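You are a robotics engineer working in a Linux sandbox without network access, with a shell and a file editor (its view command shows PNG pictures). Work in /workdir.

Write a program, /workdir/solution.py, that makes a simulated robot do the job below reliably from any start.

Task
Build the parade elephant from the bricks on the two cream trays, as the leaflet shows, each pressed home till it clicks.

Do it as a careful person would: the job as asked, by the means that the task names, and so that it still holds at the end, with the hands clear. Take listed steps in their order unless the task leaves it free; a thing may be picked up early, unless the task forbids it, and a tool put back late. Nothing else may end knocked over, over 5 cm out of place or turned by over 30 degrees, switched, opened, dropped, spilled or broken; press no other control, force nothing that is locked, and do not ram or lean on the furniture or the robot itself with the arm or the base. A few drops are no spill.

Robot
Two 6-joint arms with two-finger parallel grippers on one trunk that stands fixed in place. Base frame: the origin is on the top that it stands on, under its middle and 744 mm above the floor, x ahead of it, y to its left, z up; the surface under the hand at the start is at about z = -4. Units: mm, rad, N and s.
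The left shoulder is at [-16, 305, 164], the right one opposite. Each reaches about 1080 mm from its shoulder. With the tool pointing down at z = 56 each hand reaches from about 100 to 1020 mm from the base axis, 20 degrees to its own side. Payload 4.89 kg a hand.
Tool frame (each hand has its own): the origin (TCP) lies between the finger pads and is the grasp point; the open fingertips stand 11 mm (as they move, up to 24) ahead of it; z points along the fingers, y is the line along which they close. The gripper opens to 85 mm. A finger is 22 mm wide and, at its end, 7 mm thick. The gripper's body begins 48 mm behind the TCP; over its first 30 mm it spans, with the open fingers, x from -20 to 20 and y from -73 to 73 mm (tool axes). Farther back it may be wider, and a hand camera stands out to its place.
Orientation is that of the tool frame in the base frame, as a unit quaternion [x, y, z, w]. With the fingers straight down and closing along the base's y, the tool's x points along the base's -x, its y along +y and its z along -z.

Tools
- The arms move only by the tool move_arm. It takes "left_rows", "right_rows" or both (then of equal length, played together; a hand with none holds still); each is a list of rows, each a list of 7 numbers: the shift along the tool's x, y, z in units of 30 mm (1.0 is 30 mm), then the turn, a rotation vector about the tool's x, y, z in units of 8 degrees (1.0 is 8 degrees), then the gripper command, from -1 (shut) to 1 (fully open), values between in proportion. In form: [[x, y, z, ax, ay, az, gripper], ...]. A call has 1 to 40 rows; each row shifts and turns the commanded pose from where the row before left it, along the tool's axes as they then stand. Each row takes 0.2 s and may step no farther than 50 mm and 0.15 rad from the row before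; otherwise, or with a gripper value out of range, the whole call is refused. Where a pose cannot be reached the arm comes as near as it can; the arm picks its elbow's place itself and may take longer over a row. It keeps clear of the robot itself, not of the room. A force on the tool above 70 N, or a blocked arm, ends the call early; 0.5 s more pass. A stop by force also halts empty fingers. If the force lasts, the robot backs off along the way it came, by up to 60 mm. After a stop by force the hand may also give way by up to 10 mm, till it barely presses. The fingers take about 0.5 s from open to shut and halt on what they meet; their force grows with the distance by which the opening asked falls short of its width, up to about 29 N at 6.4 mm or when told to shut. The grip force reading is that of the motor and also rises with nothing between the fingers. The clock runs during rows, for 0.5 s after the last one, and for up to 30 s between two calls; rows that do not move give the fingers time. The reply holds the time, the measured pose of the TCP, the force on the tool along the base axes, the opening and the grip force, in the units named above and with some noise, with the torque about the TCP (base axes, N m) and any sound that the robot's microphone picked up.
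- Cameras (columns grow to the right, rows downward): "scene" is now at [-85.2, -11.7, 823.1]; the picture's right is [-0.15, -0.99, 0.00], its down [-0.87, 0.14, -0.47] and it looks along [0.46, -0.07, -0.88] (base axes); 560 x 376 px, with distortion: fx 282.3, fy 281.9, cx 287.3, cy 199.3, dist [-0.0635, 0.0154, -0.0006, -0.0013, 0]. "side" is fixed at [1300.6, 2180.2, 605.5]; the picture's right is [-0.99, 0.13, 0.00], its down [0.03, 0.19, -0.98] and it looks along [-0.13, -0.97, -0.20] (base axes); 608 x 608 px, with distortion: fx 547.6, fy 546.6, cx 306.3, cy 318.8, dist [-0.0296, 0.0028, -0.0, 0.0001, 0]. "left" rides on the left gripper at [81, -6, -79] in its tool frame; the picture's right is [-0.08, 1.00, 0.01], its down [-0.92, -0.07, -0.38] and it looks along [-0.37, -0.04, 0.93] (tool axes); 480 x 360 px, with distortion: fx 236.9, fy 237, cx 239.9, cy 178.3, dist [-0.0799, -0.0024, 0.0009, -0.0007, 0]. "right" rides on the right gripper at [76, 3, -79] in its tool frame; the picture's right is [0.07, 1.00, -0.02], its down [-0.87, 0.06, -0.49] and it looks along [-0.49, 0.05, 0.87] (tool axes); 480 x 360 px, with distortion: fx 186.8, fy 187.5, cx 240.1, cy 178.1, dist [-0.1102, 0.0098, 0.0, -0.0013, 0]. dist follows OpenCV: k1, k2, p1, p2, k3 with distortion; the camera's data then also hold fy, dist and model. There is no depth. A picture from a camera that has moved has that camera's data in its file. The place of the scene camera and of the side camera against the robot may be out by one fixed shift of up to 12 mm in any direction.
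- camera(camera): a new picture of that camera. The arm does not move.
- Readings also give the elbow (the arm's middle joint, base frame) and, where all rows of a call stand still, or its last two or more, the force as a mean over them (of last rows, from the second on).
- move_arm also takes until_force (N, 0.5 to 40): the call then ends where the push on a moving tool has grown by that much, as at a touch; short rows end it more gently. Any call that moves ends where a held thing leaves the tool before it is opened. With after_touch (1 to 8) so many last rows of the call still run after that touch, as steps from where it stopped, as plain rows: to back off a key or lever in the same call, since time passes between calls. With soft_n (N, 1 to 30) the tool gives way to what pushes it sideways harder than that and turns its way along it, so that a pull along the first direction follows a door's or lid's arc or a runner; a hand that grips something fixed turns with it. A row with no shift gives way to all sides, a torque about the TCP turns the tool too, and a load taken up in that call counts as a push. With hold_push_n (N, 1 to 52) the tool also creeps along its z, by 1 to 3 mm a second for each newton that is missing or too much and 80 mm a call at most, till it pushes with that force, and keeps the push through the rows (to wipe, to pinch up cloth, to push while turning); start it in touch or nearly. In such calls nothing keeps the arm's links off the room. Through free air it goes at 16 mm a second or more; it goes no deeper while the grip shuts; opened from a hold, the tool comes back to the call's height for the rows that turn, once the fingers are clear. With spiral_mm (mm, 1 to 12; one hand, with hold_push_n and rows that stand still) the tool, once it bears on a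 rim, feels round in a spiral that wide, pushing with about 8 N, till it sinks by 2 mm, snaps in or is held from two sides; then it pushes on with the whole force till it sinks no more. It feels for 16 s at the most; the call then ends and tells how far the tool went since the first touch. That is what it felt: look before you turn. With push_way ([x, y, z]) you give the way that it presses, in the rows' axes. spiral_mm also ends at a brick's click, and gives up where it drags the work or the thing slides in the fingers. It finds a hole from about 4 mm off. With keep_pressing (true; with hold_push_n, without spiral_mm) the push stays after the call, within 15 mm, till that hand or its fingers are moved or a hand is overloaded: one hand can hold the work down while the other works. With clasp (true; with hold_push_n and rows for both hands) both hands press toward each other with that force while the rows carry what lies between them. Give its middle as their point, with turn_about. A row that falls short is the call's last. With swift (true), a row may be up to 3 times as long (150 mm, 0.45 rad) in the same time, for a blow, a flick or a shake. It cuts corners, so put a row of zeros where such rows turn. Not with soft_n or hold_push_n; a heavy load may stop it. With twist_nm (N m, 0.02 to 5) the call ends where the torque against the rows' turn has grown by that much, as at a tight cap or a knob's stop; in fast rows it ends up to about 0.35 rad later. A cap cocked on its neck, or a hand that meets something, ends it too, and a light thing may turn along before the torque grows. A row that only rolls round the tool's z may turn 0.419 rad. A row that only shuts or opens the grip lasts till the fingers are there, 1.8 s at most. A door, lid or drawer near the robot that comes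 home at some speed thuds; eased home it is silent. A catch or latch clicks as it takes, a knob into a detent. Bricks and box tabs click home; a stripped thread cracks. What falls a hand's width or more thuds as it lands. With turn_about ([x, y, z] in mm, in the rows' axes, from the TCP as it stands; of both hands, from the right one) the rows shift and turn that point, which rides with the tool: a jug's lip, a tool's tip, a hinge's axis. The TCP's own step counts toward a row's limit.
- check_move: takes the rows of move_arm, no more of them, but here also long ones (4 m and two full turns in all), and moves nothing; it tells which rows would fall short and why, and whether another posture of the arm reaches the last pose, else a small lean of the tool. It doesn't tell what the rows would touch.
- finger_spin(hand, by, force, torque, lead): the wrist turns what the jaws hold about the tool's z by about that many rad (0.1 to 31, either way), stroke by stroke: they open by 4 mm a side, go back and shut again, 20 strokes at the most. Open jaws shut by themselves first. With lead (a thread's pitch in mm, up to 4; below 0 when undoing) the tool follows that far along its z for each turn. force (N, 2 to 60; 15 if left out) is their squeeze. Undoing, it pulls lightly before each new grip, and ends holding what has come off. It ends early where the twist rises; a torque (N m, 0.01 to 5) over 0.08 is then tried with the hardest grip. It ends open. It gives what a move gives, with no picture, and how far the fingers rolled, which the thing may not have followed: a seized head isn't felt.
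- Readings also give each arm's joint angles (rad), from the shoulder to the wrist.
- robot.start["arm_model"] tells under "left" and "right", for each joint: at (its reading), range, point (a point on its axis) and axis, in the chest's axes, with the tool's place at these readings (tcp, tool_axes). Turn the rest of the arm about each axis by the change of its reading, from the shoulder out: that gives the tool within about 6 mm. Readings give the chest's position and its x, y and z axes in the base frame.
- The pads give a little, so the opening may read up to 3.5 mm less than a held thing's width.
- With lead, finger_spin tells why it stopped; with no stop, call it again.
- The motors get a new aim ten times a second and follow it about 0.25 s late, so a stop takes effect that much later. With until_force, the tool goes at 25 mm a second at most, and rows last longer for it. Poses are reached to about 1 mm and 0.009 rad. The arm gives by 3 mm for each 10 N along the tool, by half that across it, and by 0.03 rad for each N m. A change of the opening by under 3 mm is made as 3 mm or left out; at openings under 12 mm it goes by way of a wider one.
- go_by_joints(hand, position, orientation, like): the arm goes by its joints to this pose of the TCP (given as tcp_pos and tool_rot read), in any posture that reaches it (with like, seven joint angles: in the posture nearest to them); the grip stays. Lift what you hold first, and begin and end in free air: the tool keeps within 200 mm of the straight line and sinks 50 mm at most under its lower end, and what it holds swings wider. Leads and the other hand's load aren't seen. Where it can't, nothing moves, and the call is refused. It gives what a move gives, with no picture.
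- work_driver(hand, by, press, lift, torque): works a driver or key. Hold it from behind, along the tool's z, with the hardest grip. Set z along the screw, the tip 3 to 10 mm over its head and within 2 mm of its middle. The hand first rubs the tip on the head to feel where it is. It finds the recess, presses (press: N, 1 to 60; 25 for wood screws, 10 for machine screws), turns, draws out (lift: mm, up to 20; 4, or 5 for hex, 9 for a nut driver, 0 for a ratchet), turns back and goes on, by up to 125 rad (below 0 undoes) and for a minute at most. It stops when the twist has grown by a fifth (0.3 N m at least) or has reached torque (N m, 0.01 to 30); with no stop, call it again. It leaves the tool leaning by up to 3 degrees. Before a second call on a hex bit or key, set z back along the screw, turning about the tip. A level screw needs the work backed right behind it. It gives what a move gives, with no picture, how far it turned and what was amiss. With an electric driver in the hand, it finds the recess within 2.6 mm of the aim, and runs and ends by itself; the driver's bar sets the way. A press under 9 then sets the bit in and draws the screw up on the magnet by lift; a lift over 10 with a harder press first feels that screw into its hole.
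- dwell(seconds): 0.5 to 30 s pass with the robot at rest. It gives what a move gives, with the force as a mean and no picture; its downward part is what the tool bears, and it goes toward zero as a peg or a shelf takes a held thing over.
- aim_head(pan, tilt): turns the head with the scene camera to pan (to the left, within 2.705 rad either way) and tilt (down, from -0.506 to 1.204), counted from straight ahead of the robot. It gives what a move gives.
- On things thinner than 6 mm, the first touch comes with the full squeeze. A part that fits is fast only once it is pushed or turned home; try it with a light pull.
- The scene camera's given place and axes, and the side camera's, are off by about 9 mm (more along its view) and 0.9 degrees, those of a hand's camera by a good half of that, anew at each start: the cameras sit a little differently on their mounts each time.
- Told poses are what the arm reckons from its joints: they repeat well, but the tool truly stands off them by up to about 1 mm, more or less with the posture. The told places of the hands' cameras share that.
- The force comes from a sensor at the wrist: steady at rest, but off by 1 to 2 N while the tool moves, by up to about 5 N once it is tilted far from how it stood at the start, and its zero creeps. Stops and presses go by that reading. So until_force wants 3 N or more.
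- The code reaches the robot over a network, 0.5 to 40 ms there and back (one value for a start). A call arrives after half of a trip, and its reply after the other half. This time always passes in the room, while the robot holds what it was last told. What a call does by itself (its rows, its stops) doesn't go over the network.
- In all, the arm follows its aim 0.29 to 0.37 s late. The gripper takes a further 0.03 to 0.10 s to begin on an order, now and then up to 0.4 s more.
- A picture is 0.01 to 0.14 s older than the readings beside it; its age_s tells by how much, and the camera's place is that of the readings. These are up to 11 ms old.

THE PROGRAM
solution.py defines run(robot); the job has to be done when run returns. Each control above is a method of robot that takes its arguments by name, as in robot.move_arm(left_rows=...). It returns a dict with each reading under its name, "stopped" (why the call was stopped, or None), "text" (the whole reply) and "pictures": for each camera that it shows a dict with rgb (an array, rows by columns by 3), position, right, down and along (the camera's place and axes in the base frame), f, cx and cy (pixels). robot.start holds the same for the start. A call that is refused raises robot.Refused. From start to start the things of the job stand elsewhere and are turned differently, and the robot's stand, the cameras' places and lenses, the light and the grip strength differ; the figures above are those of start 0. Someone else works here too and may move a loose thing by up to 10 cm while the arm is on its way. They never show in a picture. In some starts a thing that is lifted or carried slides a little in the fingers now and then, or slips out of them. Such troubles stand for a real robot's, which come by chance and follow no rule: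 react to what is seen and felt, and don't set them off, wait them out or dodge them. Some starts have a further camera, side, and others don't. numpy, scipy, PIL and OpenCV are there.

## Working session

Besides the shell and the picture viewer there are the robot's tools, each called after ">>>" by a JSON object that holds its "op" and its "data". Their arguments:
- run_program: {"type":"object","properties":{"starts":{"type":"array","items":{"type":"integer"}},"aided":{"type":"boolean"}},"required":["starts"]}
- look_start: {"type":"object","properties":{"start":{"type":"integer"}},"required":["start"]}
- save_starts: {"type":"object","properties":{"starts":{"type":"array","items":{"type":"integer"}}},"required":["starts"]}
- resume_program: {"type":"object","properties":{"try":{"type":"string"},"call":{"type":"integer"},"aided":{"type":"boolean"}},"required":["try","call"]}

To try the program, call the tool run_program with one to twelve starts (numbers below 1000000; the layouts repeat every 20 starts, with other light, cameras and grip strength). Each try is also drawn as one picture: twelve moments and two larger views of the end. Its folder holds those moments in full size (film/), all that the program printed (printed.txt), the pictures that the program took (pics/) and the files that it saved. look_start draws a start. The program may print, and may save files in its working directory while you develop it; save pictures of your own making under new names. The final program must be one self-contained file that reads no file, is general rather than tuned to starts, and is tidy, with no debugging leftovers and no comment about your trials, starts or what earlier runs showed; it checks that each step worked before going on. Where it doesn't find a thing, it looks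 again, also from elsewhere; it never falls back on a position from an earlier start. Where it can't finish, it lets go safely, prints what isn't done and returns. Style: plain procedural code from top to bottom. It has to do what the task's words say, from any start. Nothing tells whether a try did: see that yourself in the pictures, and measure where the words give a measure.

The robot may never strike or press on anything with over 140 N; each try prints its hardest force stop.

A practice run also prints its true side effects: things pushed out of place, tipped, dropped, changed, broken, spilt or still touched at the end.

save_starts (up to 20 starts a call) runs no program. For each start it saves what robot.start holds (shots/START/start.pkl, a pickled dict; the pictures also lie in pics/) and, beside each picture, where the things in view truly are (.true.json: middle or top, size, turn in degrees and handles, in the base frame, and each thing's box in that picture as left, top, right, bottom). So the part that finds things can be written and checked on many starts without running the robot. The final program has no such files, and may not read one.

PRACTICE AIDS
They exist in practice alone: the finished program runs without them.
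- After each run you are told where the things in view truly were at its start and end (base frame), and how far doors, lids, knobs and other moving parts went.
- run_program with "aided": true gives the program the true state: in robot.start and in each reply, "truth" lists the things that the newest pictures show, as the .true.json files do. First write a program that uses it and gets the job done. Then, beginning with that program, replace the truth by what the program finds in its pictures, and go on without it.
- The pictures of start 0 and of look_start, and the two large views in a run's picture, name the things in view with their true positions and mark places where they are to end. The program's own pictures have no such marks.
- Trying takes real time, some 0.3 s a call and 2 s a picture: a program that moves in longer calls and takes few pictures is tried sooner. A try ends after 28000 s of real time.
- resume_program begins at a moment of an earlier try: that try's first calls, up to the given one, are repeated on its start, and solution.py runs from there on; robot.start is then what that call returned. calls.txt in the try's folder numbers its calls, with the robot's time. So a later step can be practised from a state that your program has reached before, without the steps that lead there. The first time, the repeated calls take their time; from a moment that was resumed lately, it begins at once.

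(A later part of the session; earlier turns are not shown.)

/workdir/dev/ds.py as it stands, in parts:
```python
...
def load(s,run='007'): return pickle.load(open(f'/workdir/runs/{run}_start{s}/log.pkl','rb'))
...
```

```bash
cd /workdir && md5sum solution.py && ls -d runs/039* && for d in runs/039*; do echo $d; ls $d | head -20; ls $d/pics | grep png | tail -3; tail -3 $d/printed.txt; done; cat /tmp/v.py | head -60
```

```text
6f93b2bddc3e57b16e2170ba4e43752d  solution.py
runs/039_start119
runs/039_start200
runs/039_start201
runs/039_start202
runs/039_start203
runs/039_start204
runs/039_start205
runs/039_start206
runs/039_start207
runs/039_start208
runs/039_start209
runs/039_start119
calls.txt
film
film.png
pics
printed.txt
solution.py
634_left.png
639_left.png
648_left.png
The elephant is built.
runs/039_start200
calls.txt
film
film.png
pics
printed.txt
solution.py
664_left.png
669_left.png
677_left.png
The elephant is built.
runs/039_start201
calls.txt
film
film.png
pics
printed.txt
solution.py
644_left.png
650_left.png
659_left.png
The elephant is built.
runs/039_start202
calls.txt
film
film.png
pics
printed.txt
solution.py
648_left.png
654_left.png
662_left.png
The elephant is built.
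runs/039_start203
calls.txt
film
film.png
pics
printed.txt
solution.py
711_left.png
716_left.png
725_left.png
The elephant is built.
runs/039_start204
calls.txt
film
film.png
pics
printed.txt
solution.py
562_left.png
567_left.png
575_left.png
The elephant is built.
runs/039_start205
calls.txt
film
film.png
pics
printed.txt
solution.py
582_left.png
587_left.png
596_left.png
The elephant is built.
runs/039_start206
calls.txt
film
film.png
pics
printed.txt
solution.py
653_left.png
658_left.png
667_left.png
The elephant is built.
runs/039_start207
calls.txt
film
film.png
pics
printed.txt
solution.py
678_left.png
683_left.png
691_left.png
The elephant is built.
runs/039_start208
calls.txt
film
film.png
pics
printed.txt
solution.py
544_left.png
549_left.png
558_left.png
The elephant is built.
runs/039_start209
calls.txt
film
film.png
pics
printed.txt
solution.py
707_left.png
715_left.png
719_left.png
The elephant is built.
import glob,json,sys,numpy as np,cv2
sys.path.insert(0,'/workdir')
import solution as S
END={100:"305 -102 1 -9|a 289 -100 33 -9|a 352 -110 14 171|a 242 -92 33 -9|a 242 -92 14 -9|a 289 -100 14 -9|a 352 -110 33 -99|b 320 -105 53 171|a 242 -92 53 81|r 320 -105 72 81|s 242 -92 91 171|c 257 -95 72 171|p 271 -113 91 -99|p 276 -81 91 81|s 352 -110 72 -9|y 320 -105 91 -9",
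101:"318 -33 -1 154|a 361 -54 11 154|a 304 -26 31 64|a 361 -54 31 154|a 261 -5 31 -26|a 304 -26 11 154|a 261 -5 11 -26|b 333 -40 50 -26|a 261 -5 50 64|r 333 -40 69 -116|s 361 -54 69 -26|c 276 -12 69 154|p 283 -33 88 -116|p 297 -5 88 64|s 261 -5 88 154|y 333 -40 88 -116",
102:"424 -14 2 -32|a 369 20 34 58|a 464 -39 34 148|a 369 20 15 58|a 410 -5 15 -32|a 410 -5 34 58|a 464 -39 15 -122|b 437 -22 53 -32|a 369 20 53 148|r 437 -22 73 58|s 370 20 92 148|c 383 12 73 148|p 405 17 92 58|p 388 -10 92 -122|s 465 -39 73 -32|y 437 -22 92 148",
103:"385 -132 -3 178|a 337 -131 29 88|a 337 -131 10 -2|a 449 -134 29 -2|a 449 -134 10 -92|a 401 -133 29 -92|a 401 -133 10 178|b 369 -132 49 -2|a 449 -134 49 -92|r 369 -132 68 -92|s 337 -131 68 178|c 433 -134 68 -2|p 417 -117 87 88|p 416 -149 87 -92|s 449 -134 87 -1|y 369 -132 87 88",
104:"383 30 2 26|a 340 9 34 116|a 440 58 14 26|a 340 9 14 116|a 397 37 14 -154|a 397 37 34 -64|a 440 58 34 -154|b 369 23 53 -154|a 440 58 53 -64|r 369 23 72 -64|s 441 58 91 26|c 426 51 72 -154|p 405 58 91 116|p 419 29 91 -64|s 340 8 72 -154|y 369 23 91 26",
105:"332 -112 -1 107|a 314 -50 31 17|a 346 -158 11 17|a 327 -96 31 17|a 346 -157 31 -163|a 313 -50 11 107|a 327 -96 11 17|b 337 -127 50 107|a 314 -50 50 -163|r 337 -127 69 -163|s 314 -50 88 107|c 318 -66 69 -73|p 308 -86 88 -163|p 338 -76 88 17|s 346 -157 69 -73|y 337 -127 88 107",
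106:"284 -34 5 172|a 221 -25 37 82|a 332 -40 37 -98|a 221 -25 18 -98|a 268 -32 18 82|a 332 -40 18 -8|a 268 -31 37 -98|b 300 -36 56 172|a 221 -25 56 82|r 300 -36 76 82|s 221 -25 95 172|c 237 -27 76 172|p 250 -45 95 -98|p 255 -14 95 83|s 332 -40 76 -7|y 300 -36 95 -98",
107:"233 -61 5 5|a 297 -55 18 5|a 297 -55 37 5|a 185 -65 18 -175|a 185 -65 37 96|a 249 -59 18 95|a 249 -59 37 -84|b 217 -62 57 -175|a 297 -55 57 95|r 217 -62 76 -84|s 185 -65 76 -175|c 281 -56 76 -175|p 267 -74 95 -84|p 264 -42 95 96|s 297 -55 95 5|y 217 -62 95 96",
108:"439 -5 3 -73|a 453 -51 35 -73|a 421 57 35 -73|a 434 11 35 -163|a 453 -51 16 -163|a 434 11 16 -163|a 420 57 16 -73|b 444 -20 54 107|a 421 57 54 107|r 444 -20 74 -163|s 421 57 93 106|c 425 42 74 107|p 415 22 93 -163|p 445 31 93 16|s 453 -50 74 -73|y 444 -20 93 17",
109:"259 -2 -1 38|a 272 8 12 38|a 221 -31 12 -52|a 310 37 31 38|a 272 8 31 38|a 310 37 12 -52|a 221 -31 31 -142|b 247 -12 51 -142|a 310 37 51 -53|r 247 -12 70 128|s 221 -31 70 -142|c 298 27 70 38|p 275 30 89 128|p 295 5 89 -53|s 310 37 89 37|y 247 -12 89 38",
110:"395 -36 -3 -164|a 348 -49 29 -74|a 410 -31 10 16|a 410 -31 29 16|a 456 -18 48 -74|a 348 -49 10 -74|a 456 -18 10 -74|b 379 -40 48 16|a 456 -18 29 -164|r 379 -40 67 -74|s 456 -18 87 16|c 441 -23 67 -164|p 430 -42 87 -74|p 421 -12 87 106|s 349 -49 67 -164|y 379 -40 87 106",
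111:"303 -47 -3 -169|a 366 -35 29 -169|a 319 -44 9 101|a 256 -56 29 11|a 319 -44 29 11|a 256 -56 9 -79|a 366 -35 9 11|b 288 -50 48 11|a 366 -35 48 11|r 288 -50 67 -79|s 256 -56 67 -170|c 350 -38 67 11|p 338 -57 86 -79|p 332 -25 86 101|s 366 -35 86 11|y 288 -50 86 -79"}
K=dict(a='grey 2x2',b='grey 2x6',c='grey 2x4',r='red 2x4',s='grey slope',p='pink slope',y='yellow 2x2')
def check(run,END):
  tiles=[]
  for st,t in END.items():
    t=t.split('|'); px,py,pz,pa=map(float,t[0].split()); best=None
    for flip in (0,180):
        P=S.frame((px,py,pz-3),(0,0,pa+flip)); errs=[]
        for _,kind,x,y,layer,turn in S.LEAFLET[:15]:
            want=S.apply(P,(x*16,y*16,6+19.2*layer+9.6))
            c=[(np.array(e.split()[1:4],float)-want,S.wrap(float(e.split()[4])-pa-flip-turn,S.symmetry(kind))) for e in t[1:] if K[e[0]]==kind]
            d,a=min(c,key=lambda v:S.norm(v[0])); errs.append((S.norm(d[:2]),abs(d[2]),abs(a)))
        e=np.max(errs,0)
        if best is None or e[0]<best[0][0]: best=(e,P)
    print(st,'worst xy, z, turn',best[0].round(1))
    f=max(glob.glob(f'runs/{run}_start{st}/pics/*.png'),key=lambda f:int(f.split('/')[-1].split('_')[0])); j=json.load(open(f[:-3]+'json')); im=cv2.imread(f)
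    T=S.frame(j['position']); T[:3,:3]=np.array([j['right'],j['down'],j['along']]).T
    v={'pose':T,'lens':(j['f'],j['fy'],j['cx'],j['cy'],*j['dist'])}
    pts=S.project(v,S.apply(best[1],np.vstack([S.box((-80,80),(-48,48),[0]),S.box((-64,80),(-32,32),[112])])))
    c=(pts.min(0)+pts.max(0))/2; w=int(np.ptp(pts,axis=0).max())+10
    tile=cv2.resize(cv2.getRectSubPix(im,(w,w),tuple(map(float,c))),(380,380),interpolation=cv2.INTER_CUBIC)
    cv2.putText(tile,str(st),(5,22),0,0.7,(255,0,0),2); tiles.append(tile)
  while len(tiles)%4: tiles.append(tiles[0]*0)
  cv2.imwrite('/tmp/a.png',np.vstack([np.hstack(tiles[i:i+4]) for i in range(0,len(tiles),4)]))
if __name__=='__main__': check('033',END)
```

```bash
cd /workdir && cat > /tmp/m.py <<'E'
import glob,sys,cv2,numpy as np
run=sys.argv[1]
tiles=[]
for d in sorted(glob.glob(f'runs/{run}_start*')):
    f=max(glob.glob(d+'/pics/*.png'),key=lambda f:int(f.split('/')[-1].split('_')[0]))
    im=cv2.imread(f)
    im=cv2.resize(im[30:330,70:410],(510,450),interpolation=cv2.INTER_CUBIC)
    cv2.putText(im,d.split('start')[1],(5,22),0,0.7,(255,0,0),2); tiles.append(im)
while len(tiles)%4: tiles.append(tiles[0]*0)
cv2.imwrite('/tmp/a.png',np.vstack([np.hstack(tiles[i:i+4]) for i in range(0,len(tiles),4)]))
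E
python3 /tmp/m.py 039
```

```text
(no output)
```

View /tmp/a.png

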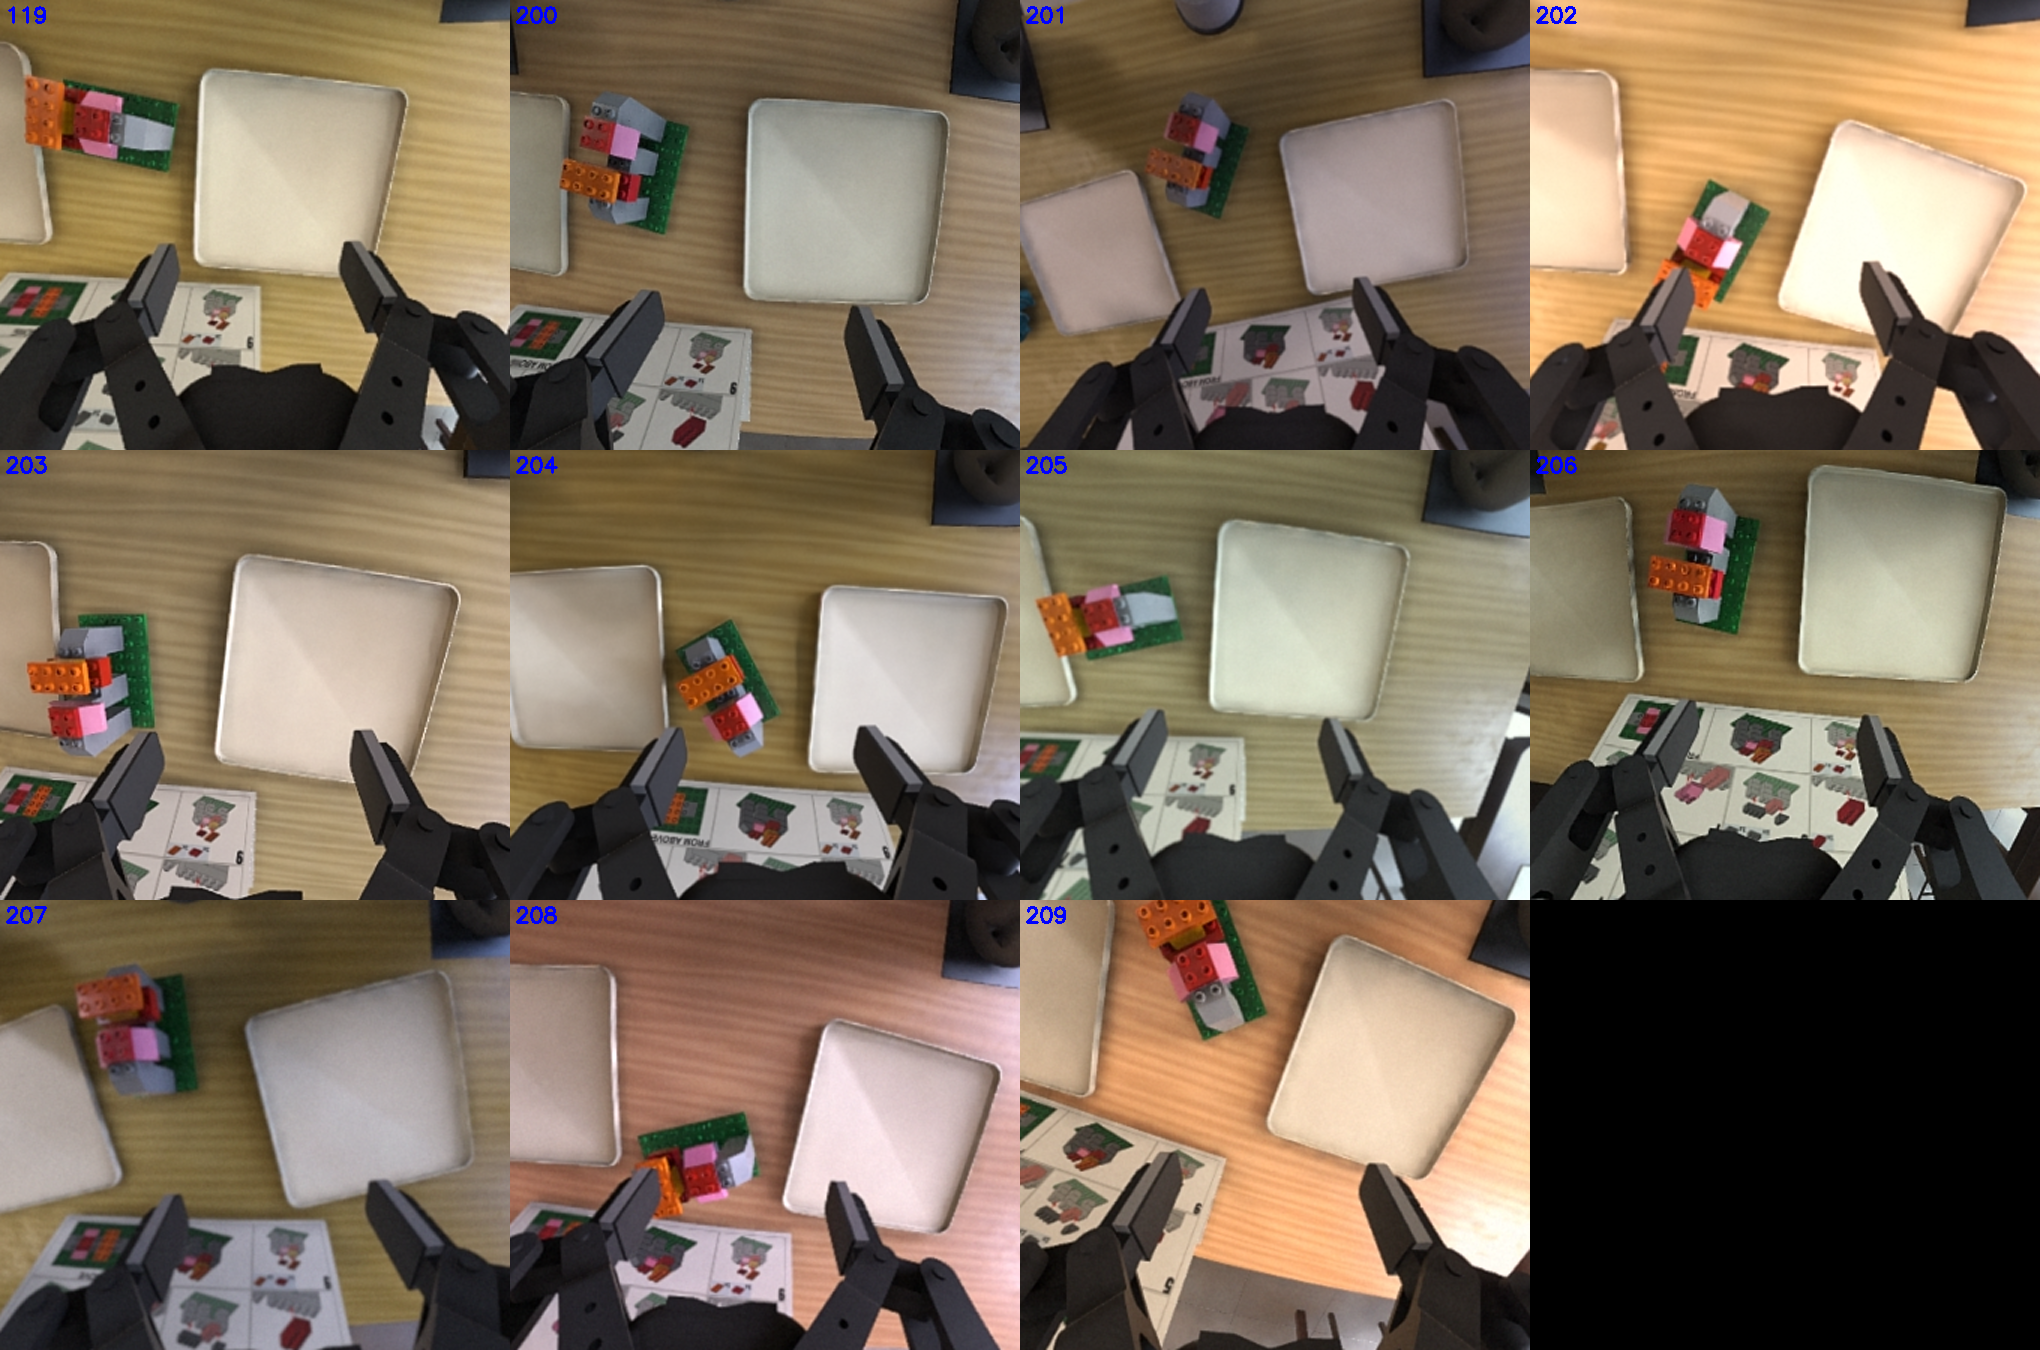

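View /workdir/runs/039_start201/film.png

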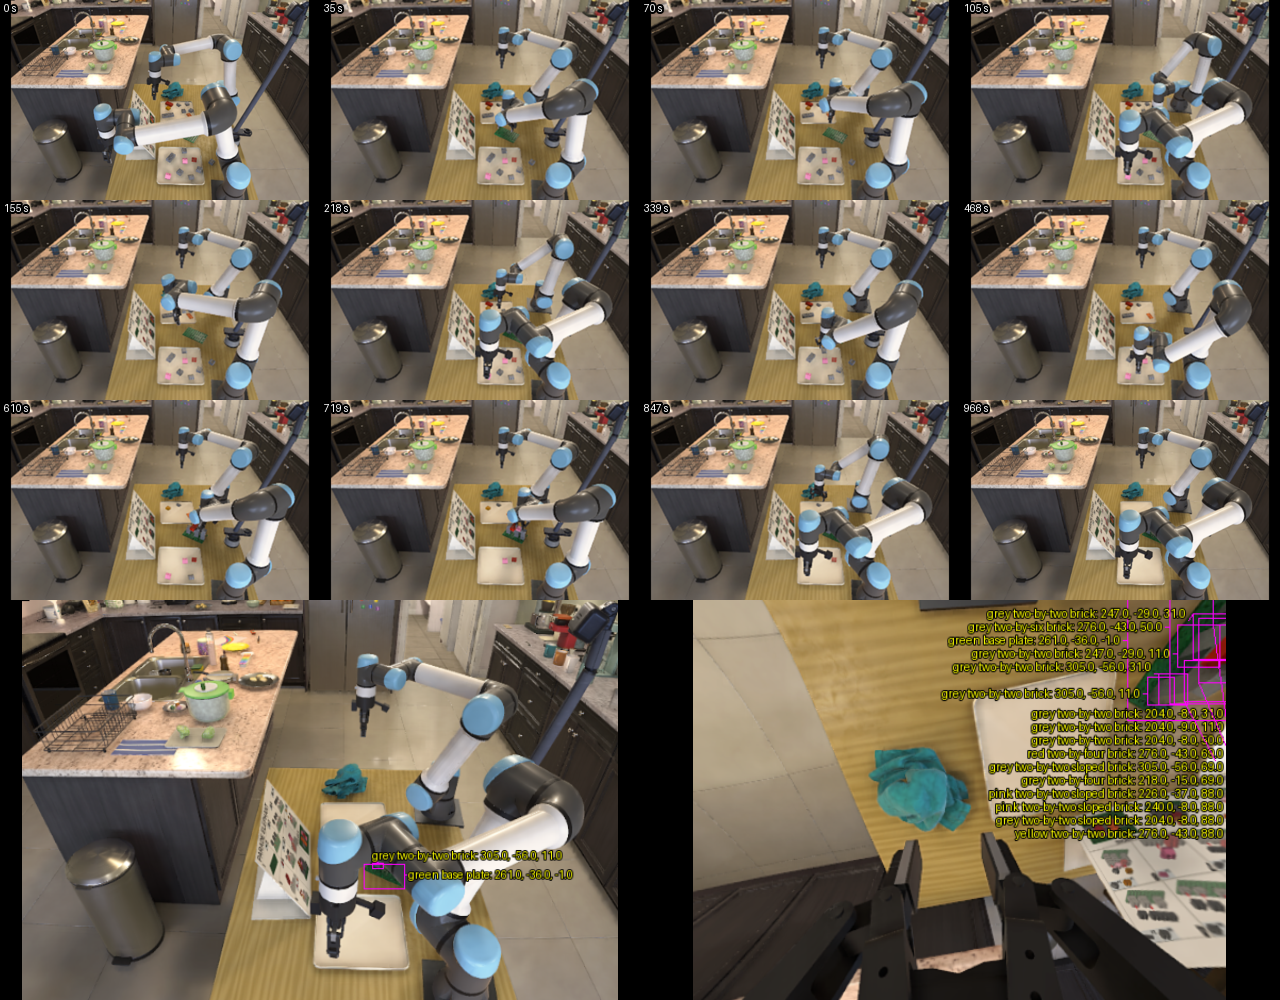

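```bash
cd /workdir && head -130 runs/039_start201/calls.txt | cut -c1-170; ls runs/039_start201/pics | grep png | head -50 | tr '\n' ' '
```

```text
1 0.0 s check_move
2 3.1 s move_arm
3 3.2 s check_move
4 6.7 s move_arm
5 6.7 s check_move
6 10.2 s move_arm
7 10.3 s camera
8 10.9 s check_move
9 14.0 s move_arm
10 14.1 s camera
11 14.9 s check_move
12 19.4 s move_arm
13 19.4 s camera
14 20.5 s check_move
15 24.4 s move_arm
16 24.5 s camera
17 25.7 s check_move
18 29.6 s move_arm
19 29.6 s camera
20 30.5 s check_move
21 34.4 s move_arm
22 34.4 s camera
23 35.4 s check_move
24 41.2 s move_arm
25 44.2 s move_arm
26 46.3 s move_arm
27 46.3 s camera
28 47.1 s check_move
29 51.0 s move_arm
30 51.0 s camera
31 51.7 s check_move
32 54.8 s move_arm
33 54.8 s camera
34 55.6 s check_move
35 60.4 s move_arm
36 60.4 s camera
37 61.5 s check_move
38 65.4 s move_arm
39 65.4 s camera
40 66.5 s check_move
41 70.5 s move_arm
42 70.5 s camera
43 71.2 s check_move
44 74.7 s move_arm
45 74.7 s camera
46 75.5 s check_move
47 81.5 s move_arm
48 84.4 s move_arm
49 86.5 s move_arm
50 86.6 s camera
51 87.2 s check_move
52 92.3 s move_arm
53 92.3 s check_move
54 95.8 s move_arm
55 95.9 s camera
56 96.5 s check_move
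57 99.6 s move_arm
58 99.6 s camera
59 100.5 s check_move
60 105.0 s move_arm
61 105.0 s camera
62 106.2 s check_move
63 110.1 s move_arm
64 110.2 s camera
65 111.5 s check_move
66 115.4 s move_arm
67 115.4 s camera
68 116.3 s check_move
69 120.2 s move_arm
70 120.2 s camera
71 121.4 s check_move
72 127.3 s move_arm
73 130.3 s move_arm
74 132.4 s move_arm
75 132.5 s camera
76 133.1 s check_move
77 136.0 s move_arm
78 136.1 s camera
79 136.1 s check_move
80 138.6 s move_arm
81 138.7 s camera
82 138.7 s check_move
83 141.0 s move_arm
84 141.1 s camera
85 141.1 s check_move
86 143.4 s move_arm
87 143.5 s camera
88 143.5 s check_move
89 145.8 s move_arm
90 145.9 s camera
91 147.9 s check_move
92 150.8 s move_arm
93 150.9 s check_move
94 154.8 s move_arm
95 154.8 s camera
96 154.9 s check_move
97 157.4 s move_arm
98 157.4 s camera
99 157.5 s check_move
100 159.8 s move_arm
101 159.8 s camera
102 159.9 s check_move
103 162.2 s move_arm
104 162.2 s camera
105 162.3 s check_move
106 164.6 s move_arm
107 164.7 s camera
108 168.4 s check_move
109 171.3 s move_arm
110 171.4 s check_move
111 174.3 s move_arm
112 174.3 s camera
113 179.6 s check_move
114 181.5 s move_arm
115 181.6 s camera
116 183.7 s check_move
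117 186.8 s move_arm
118 186.8 s camera
119 189.4 s move_arm
120 190.3 s move_arm
121 192.1 s move_arm
122 193.8 s move_arm
123 193.8 s check_move
124 198.1 s move_arm
125 198.2 s camera
126 200.8 s move_arm
127 202.9 s move_arm
128 204.8 s move_arm
129 207.1 s move_arm
130 207.2 s camera
000_left.png 000_right.png 000_scene.png 000_side.png 008_left.png 012_left.png 016_left.png 020_left.png 024_left.png 027_left.png 035_left.png 038_left.png 042_left.png 046_left.png 050_left.png 054_left.png 057_left.png 065_left.png 071_right.png 075_right.png 079_right.png 082_right.png 086_right.png 090_right.png 096_right.png 100_right.png 103_right.png 106_right.png 110_right.png 113_right.png 119_left.png 122_left.png 125_left.png 128_left.png 132_left.png 138_right.png 141_right.png 145_right.png 153_right.png 159_right.png 167_right.png 170_right.png 178_right.png 184_right.png 192_right.png 195_right.png 203_right.png 208_right.png 218_left.png 222_left.png 
```

```bash
cd /workdir && cat > /tmp/m2.py <<'E'
import glob,sys,cv2,numpy as np,json
d='runs/039_start201'
tiles=[]
for f in sorted(glob.glob(d+'/pics/*.png'))[4:24]:
    im=cv2.imread(f); j=json.load(open(f[:-3]+'json'))
    im=cv2.resize(im,(360,270))
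    cv2.putText(im,f.split('/')[-1][:5]+' '+str(np.round(j['position']).astype(int)),(5,18),0,0.5,(255,0,0),2); tiles.append(im)
cv2.imwrite('/tmp/a.png',np.vstack([np.hstack(tiles[i:i+5]) for i in range(0,len(tiles),5)]))
E
python3 /tmp/m2.py; grep -n "^def " solution.py | tr '\n' ' '; sed -n '/^def calibrate/,/^def [a-z_]*(/p' solution.py | head -120
```

```text
52:def frame(position=(0, 0, 0), turn=(0, 0, 0)): 60:def turn_of(pose): 64:def yaw_of(pose): 68:def wrap(angle, period=360.0): 72:def apply(pose, points): 79:def box(xs, ys, zs): 83:def planes_of(corners): 88:def shape(kind): 101:def with_studs(kind): 108:def middle_of(kind, pose): 112:def symmetry(kind): 119:def resting_poses(kind): 132:def toppled(kind, up): 141:def tip_ahead(opening): 146:def gripper_solids(opening): 156:def hand_solids(opening): 161:def cast(planes, origin, rays): 178:def project(view, points): 190:def pixel_rays(lens, rows, columns): 198:def grow(mask, pixels): 203:def smooth(image, sigma): 207:def make_view(picture, tool, opening, correction, blur): 224:def window(view, parts, margin): 233:def cast_part(kind, origin, rays): 263:def draw(view, parts, area, fine=FINE): 281:def paint(view, parts, area): 307:def nearby(values, mask): 314:def mismatch(view, parts, pivot): 342:def shrunk(view, factor): 353:def without(view, parts): 361:def studs_in_view(view, parts): 367:def placed(pose, parts): 371:def alone(kind): 375:def fit(views, parts, pose, leeway=FLAT, scales=(1,), rounds=8): 402:def top_view(views, level): 415:def best_rectangles(evidence, length, width, count, odds=0.0): 435:def find_tray(colours, known, side): 457:def find_plate(views, parts, level, leeway=FLAT): 473:def tray_depth(tray, points): 479:def floor_at(scene, spot): 488:def cream_of(colours): 497:def colour_evidence(colours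, cream): 512:def look_alikes(kind): 516:def edge_field(image): 524:def match_edges(view, edges, kind, pose, reach): 541:def identify(views, kinds, spot, reach=18): 563:def lengthened(views, found): 577:def cells_near(points, margin): 583:def corners_of(part): 587:def presumed(scene, kind, spot, yaw): 592:def find_parts(scene, evidence, odds, wanted): 618:def hand_pose(position, yaw, tilt=0.0): 623:def heading(tool): 627:def raised(pose, by): 631:def listen(arm, reply): 637:def note(arm, reply): 644:def make_arm(robot, name): 653:def rows_through(arm, poses, step, angle): 665:def move(arm, poses, step=45.0, rest=2, **options): 682:def set_grip(arm, opening): 687:def in_reach(arm, poses): 695:def wrist_angle(arm, tool): 702:def in_the_open(arm, pose): 709:def across(arm, start, goal): 718:def route(arm, goal, height, then=()): 730:def follow(arm, way, step=45.0): 742:def back_off(arm, goal): 747:def press(arm, depth, force, step=1.0): 752:def look(arm): 767:def safe_height(scene): 772:def go(scene, arm, goal): 776:def park(arm): 785:def take_turn(scene, arm): 793:def survey_pose(arm, number): 800:def seek_plate(scene, arm, leeway=FLAT): 811:def solve_mount(sightings, level=None): 829:def calibrate(scene, arm): 867:def odds_of_parts(scene): 882:def survey(scene): 911:def stands_apart(scene, found, part): 922:def recognise(scene, views, part, least): 937:def inspect(scene, arm, part): 975:def along_edges(corners): 981:def obstacles(scene, ignored=None): 994:def room_round(solids, pose, points): 1002:def hand_planes(opening): 1006:def leans_safely(arm, tool): 1013:def awkwardness(kind, held, lean): 1020:def as_it_lies(part): 1029:def next_place(scene): 1035:def handiest_place(scene, arm, held): 1043:def grasps_of(scene, arm, part): 1082:def take(scene, arm, part): 1108:def slide_free(scene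, arm, part): 1135:def still_held(arm): 1141:def beside_held(arm, view): 1145:def measure_held(scene, arm, view): 1167:def let_go(arm): 1173:def set_down(scene, arm, taker, lean, retries=2): 1213:def put_by(scene, arm, taker): 1221:def make_room(scene, arm, part): 1234:def fetch(scene, kind): 1279:def track_plate(scene, arm, view): 1295:def away_from_neighbours(scene, kind, place): 1307:def studs_under(scene, kind, place): 1313:def pressing_spots(scene, kind, place, shift): 1326:def seat(scene, arm): 1390:def press_on(scene, arm, spot, clear, force): 1402:def press_home(scene, arm, kind, place, clicks): 1423:def build_in(scene, kind, place): 1448:def build(scene): 1461:def withdraw(scene, arm): 1472:def run(robot): def calibrate(scene, arm):
    """Learns how the hand's camera sits and blurs from views of the plate, and the table's height by touch."""
    take_turn(scene, arm)
    for _ in range(4):
        arm['opening'] = OPEN
        seek_plate(scene, arm, LEVEL)
        middle = scene['plate'][:3, 3]
        bearing = wrist_angle(arm, hand_pose(middle, 0))[0]
        sightings = []
        for yaw, height, tilt, beyond in CALIBRATION:
            spot = apply(frame(middle, (0, 0, bearing + yaw)), (beyond, 0, height))
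            if go(scene, arm, hand_pose(spot, bearing + yaw, tilt)):
                view = look(arm)
                pose = find_plate([view], scene['built'], scene['table'], LEVEL)[0]
                arm['blur'] = view['blur'] = max((0.5, 0.65, 0.8, 1.0, 1.2), key=lambda blur: mismatch(
                    dict(view, blur=blur), [('base', pose)], pose)[2])
                pose, likeness = fit([view], scene['built'], pose, FREE)
                if likeness > ALIKE:
                    sightings.append((view, pose))
        if len(sightings) < 3:
            continue
        _, plate, error = solve_mount(sightings)
        arm['opening'] = 32
        over = hand_pose(plate[:3, 3] + (0, 0, 48), bearing + wrap(yaw_of(plate) + 45 - bearing, 90))
        if error > 0.6 or not go(scene, arm, over):
            continue
        touched = press(arm, 22, 4, 1.5)
        level = arm['tool'][2, 3] - tip_ahead(arm['width']) - KINDS['base'][3] - STUD_HEIGHT
        back_off(arm, raised(arm['aim'], 70))
        if touched and abs(level - plate[2, 3]) < 7:
            arm['correction'], plate, _ = solve_mount(sightings, level)
            scene['plate'], likeness = find_plate([look(arm)], scene['built'], level)
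            if likeness > 0.5 and norm((scene['plate'] - plate)[:3, 3]) < 3:
                arm['table'] = scene['table'] = level
                return
    raise RuntimeError(f"the {arm['name']} camera could not be calibrated")


def odds_of_parts(scene):
```

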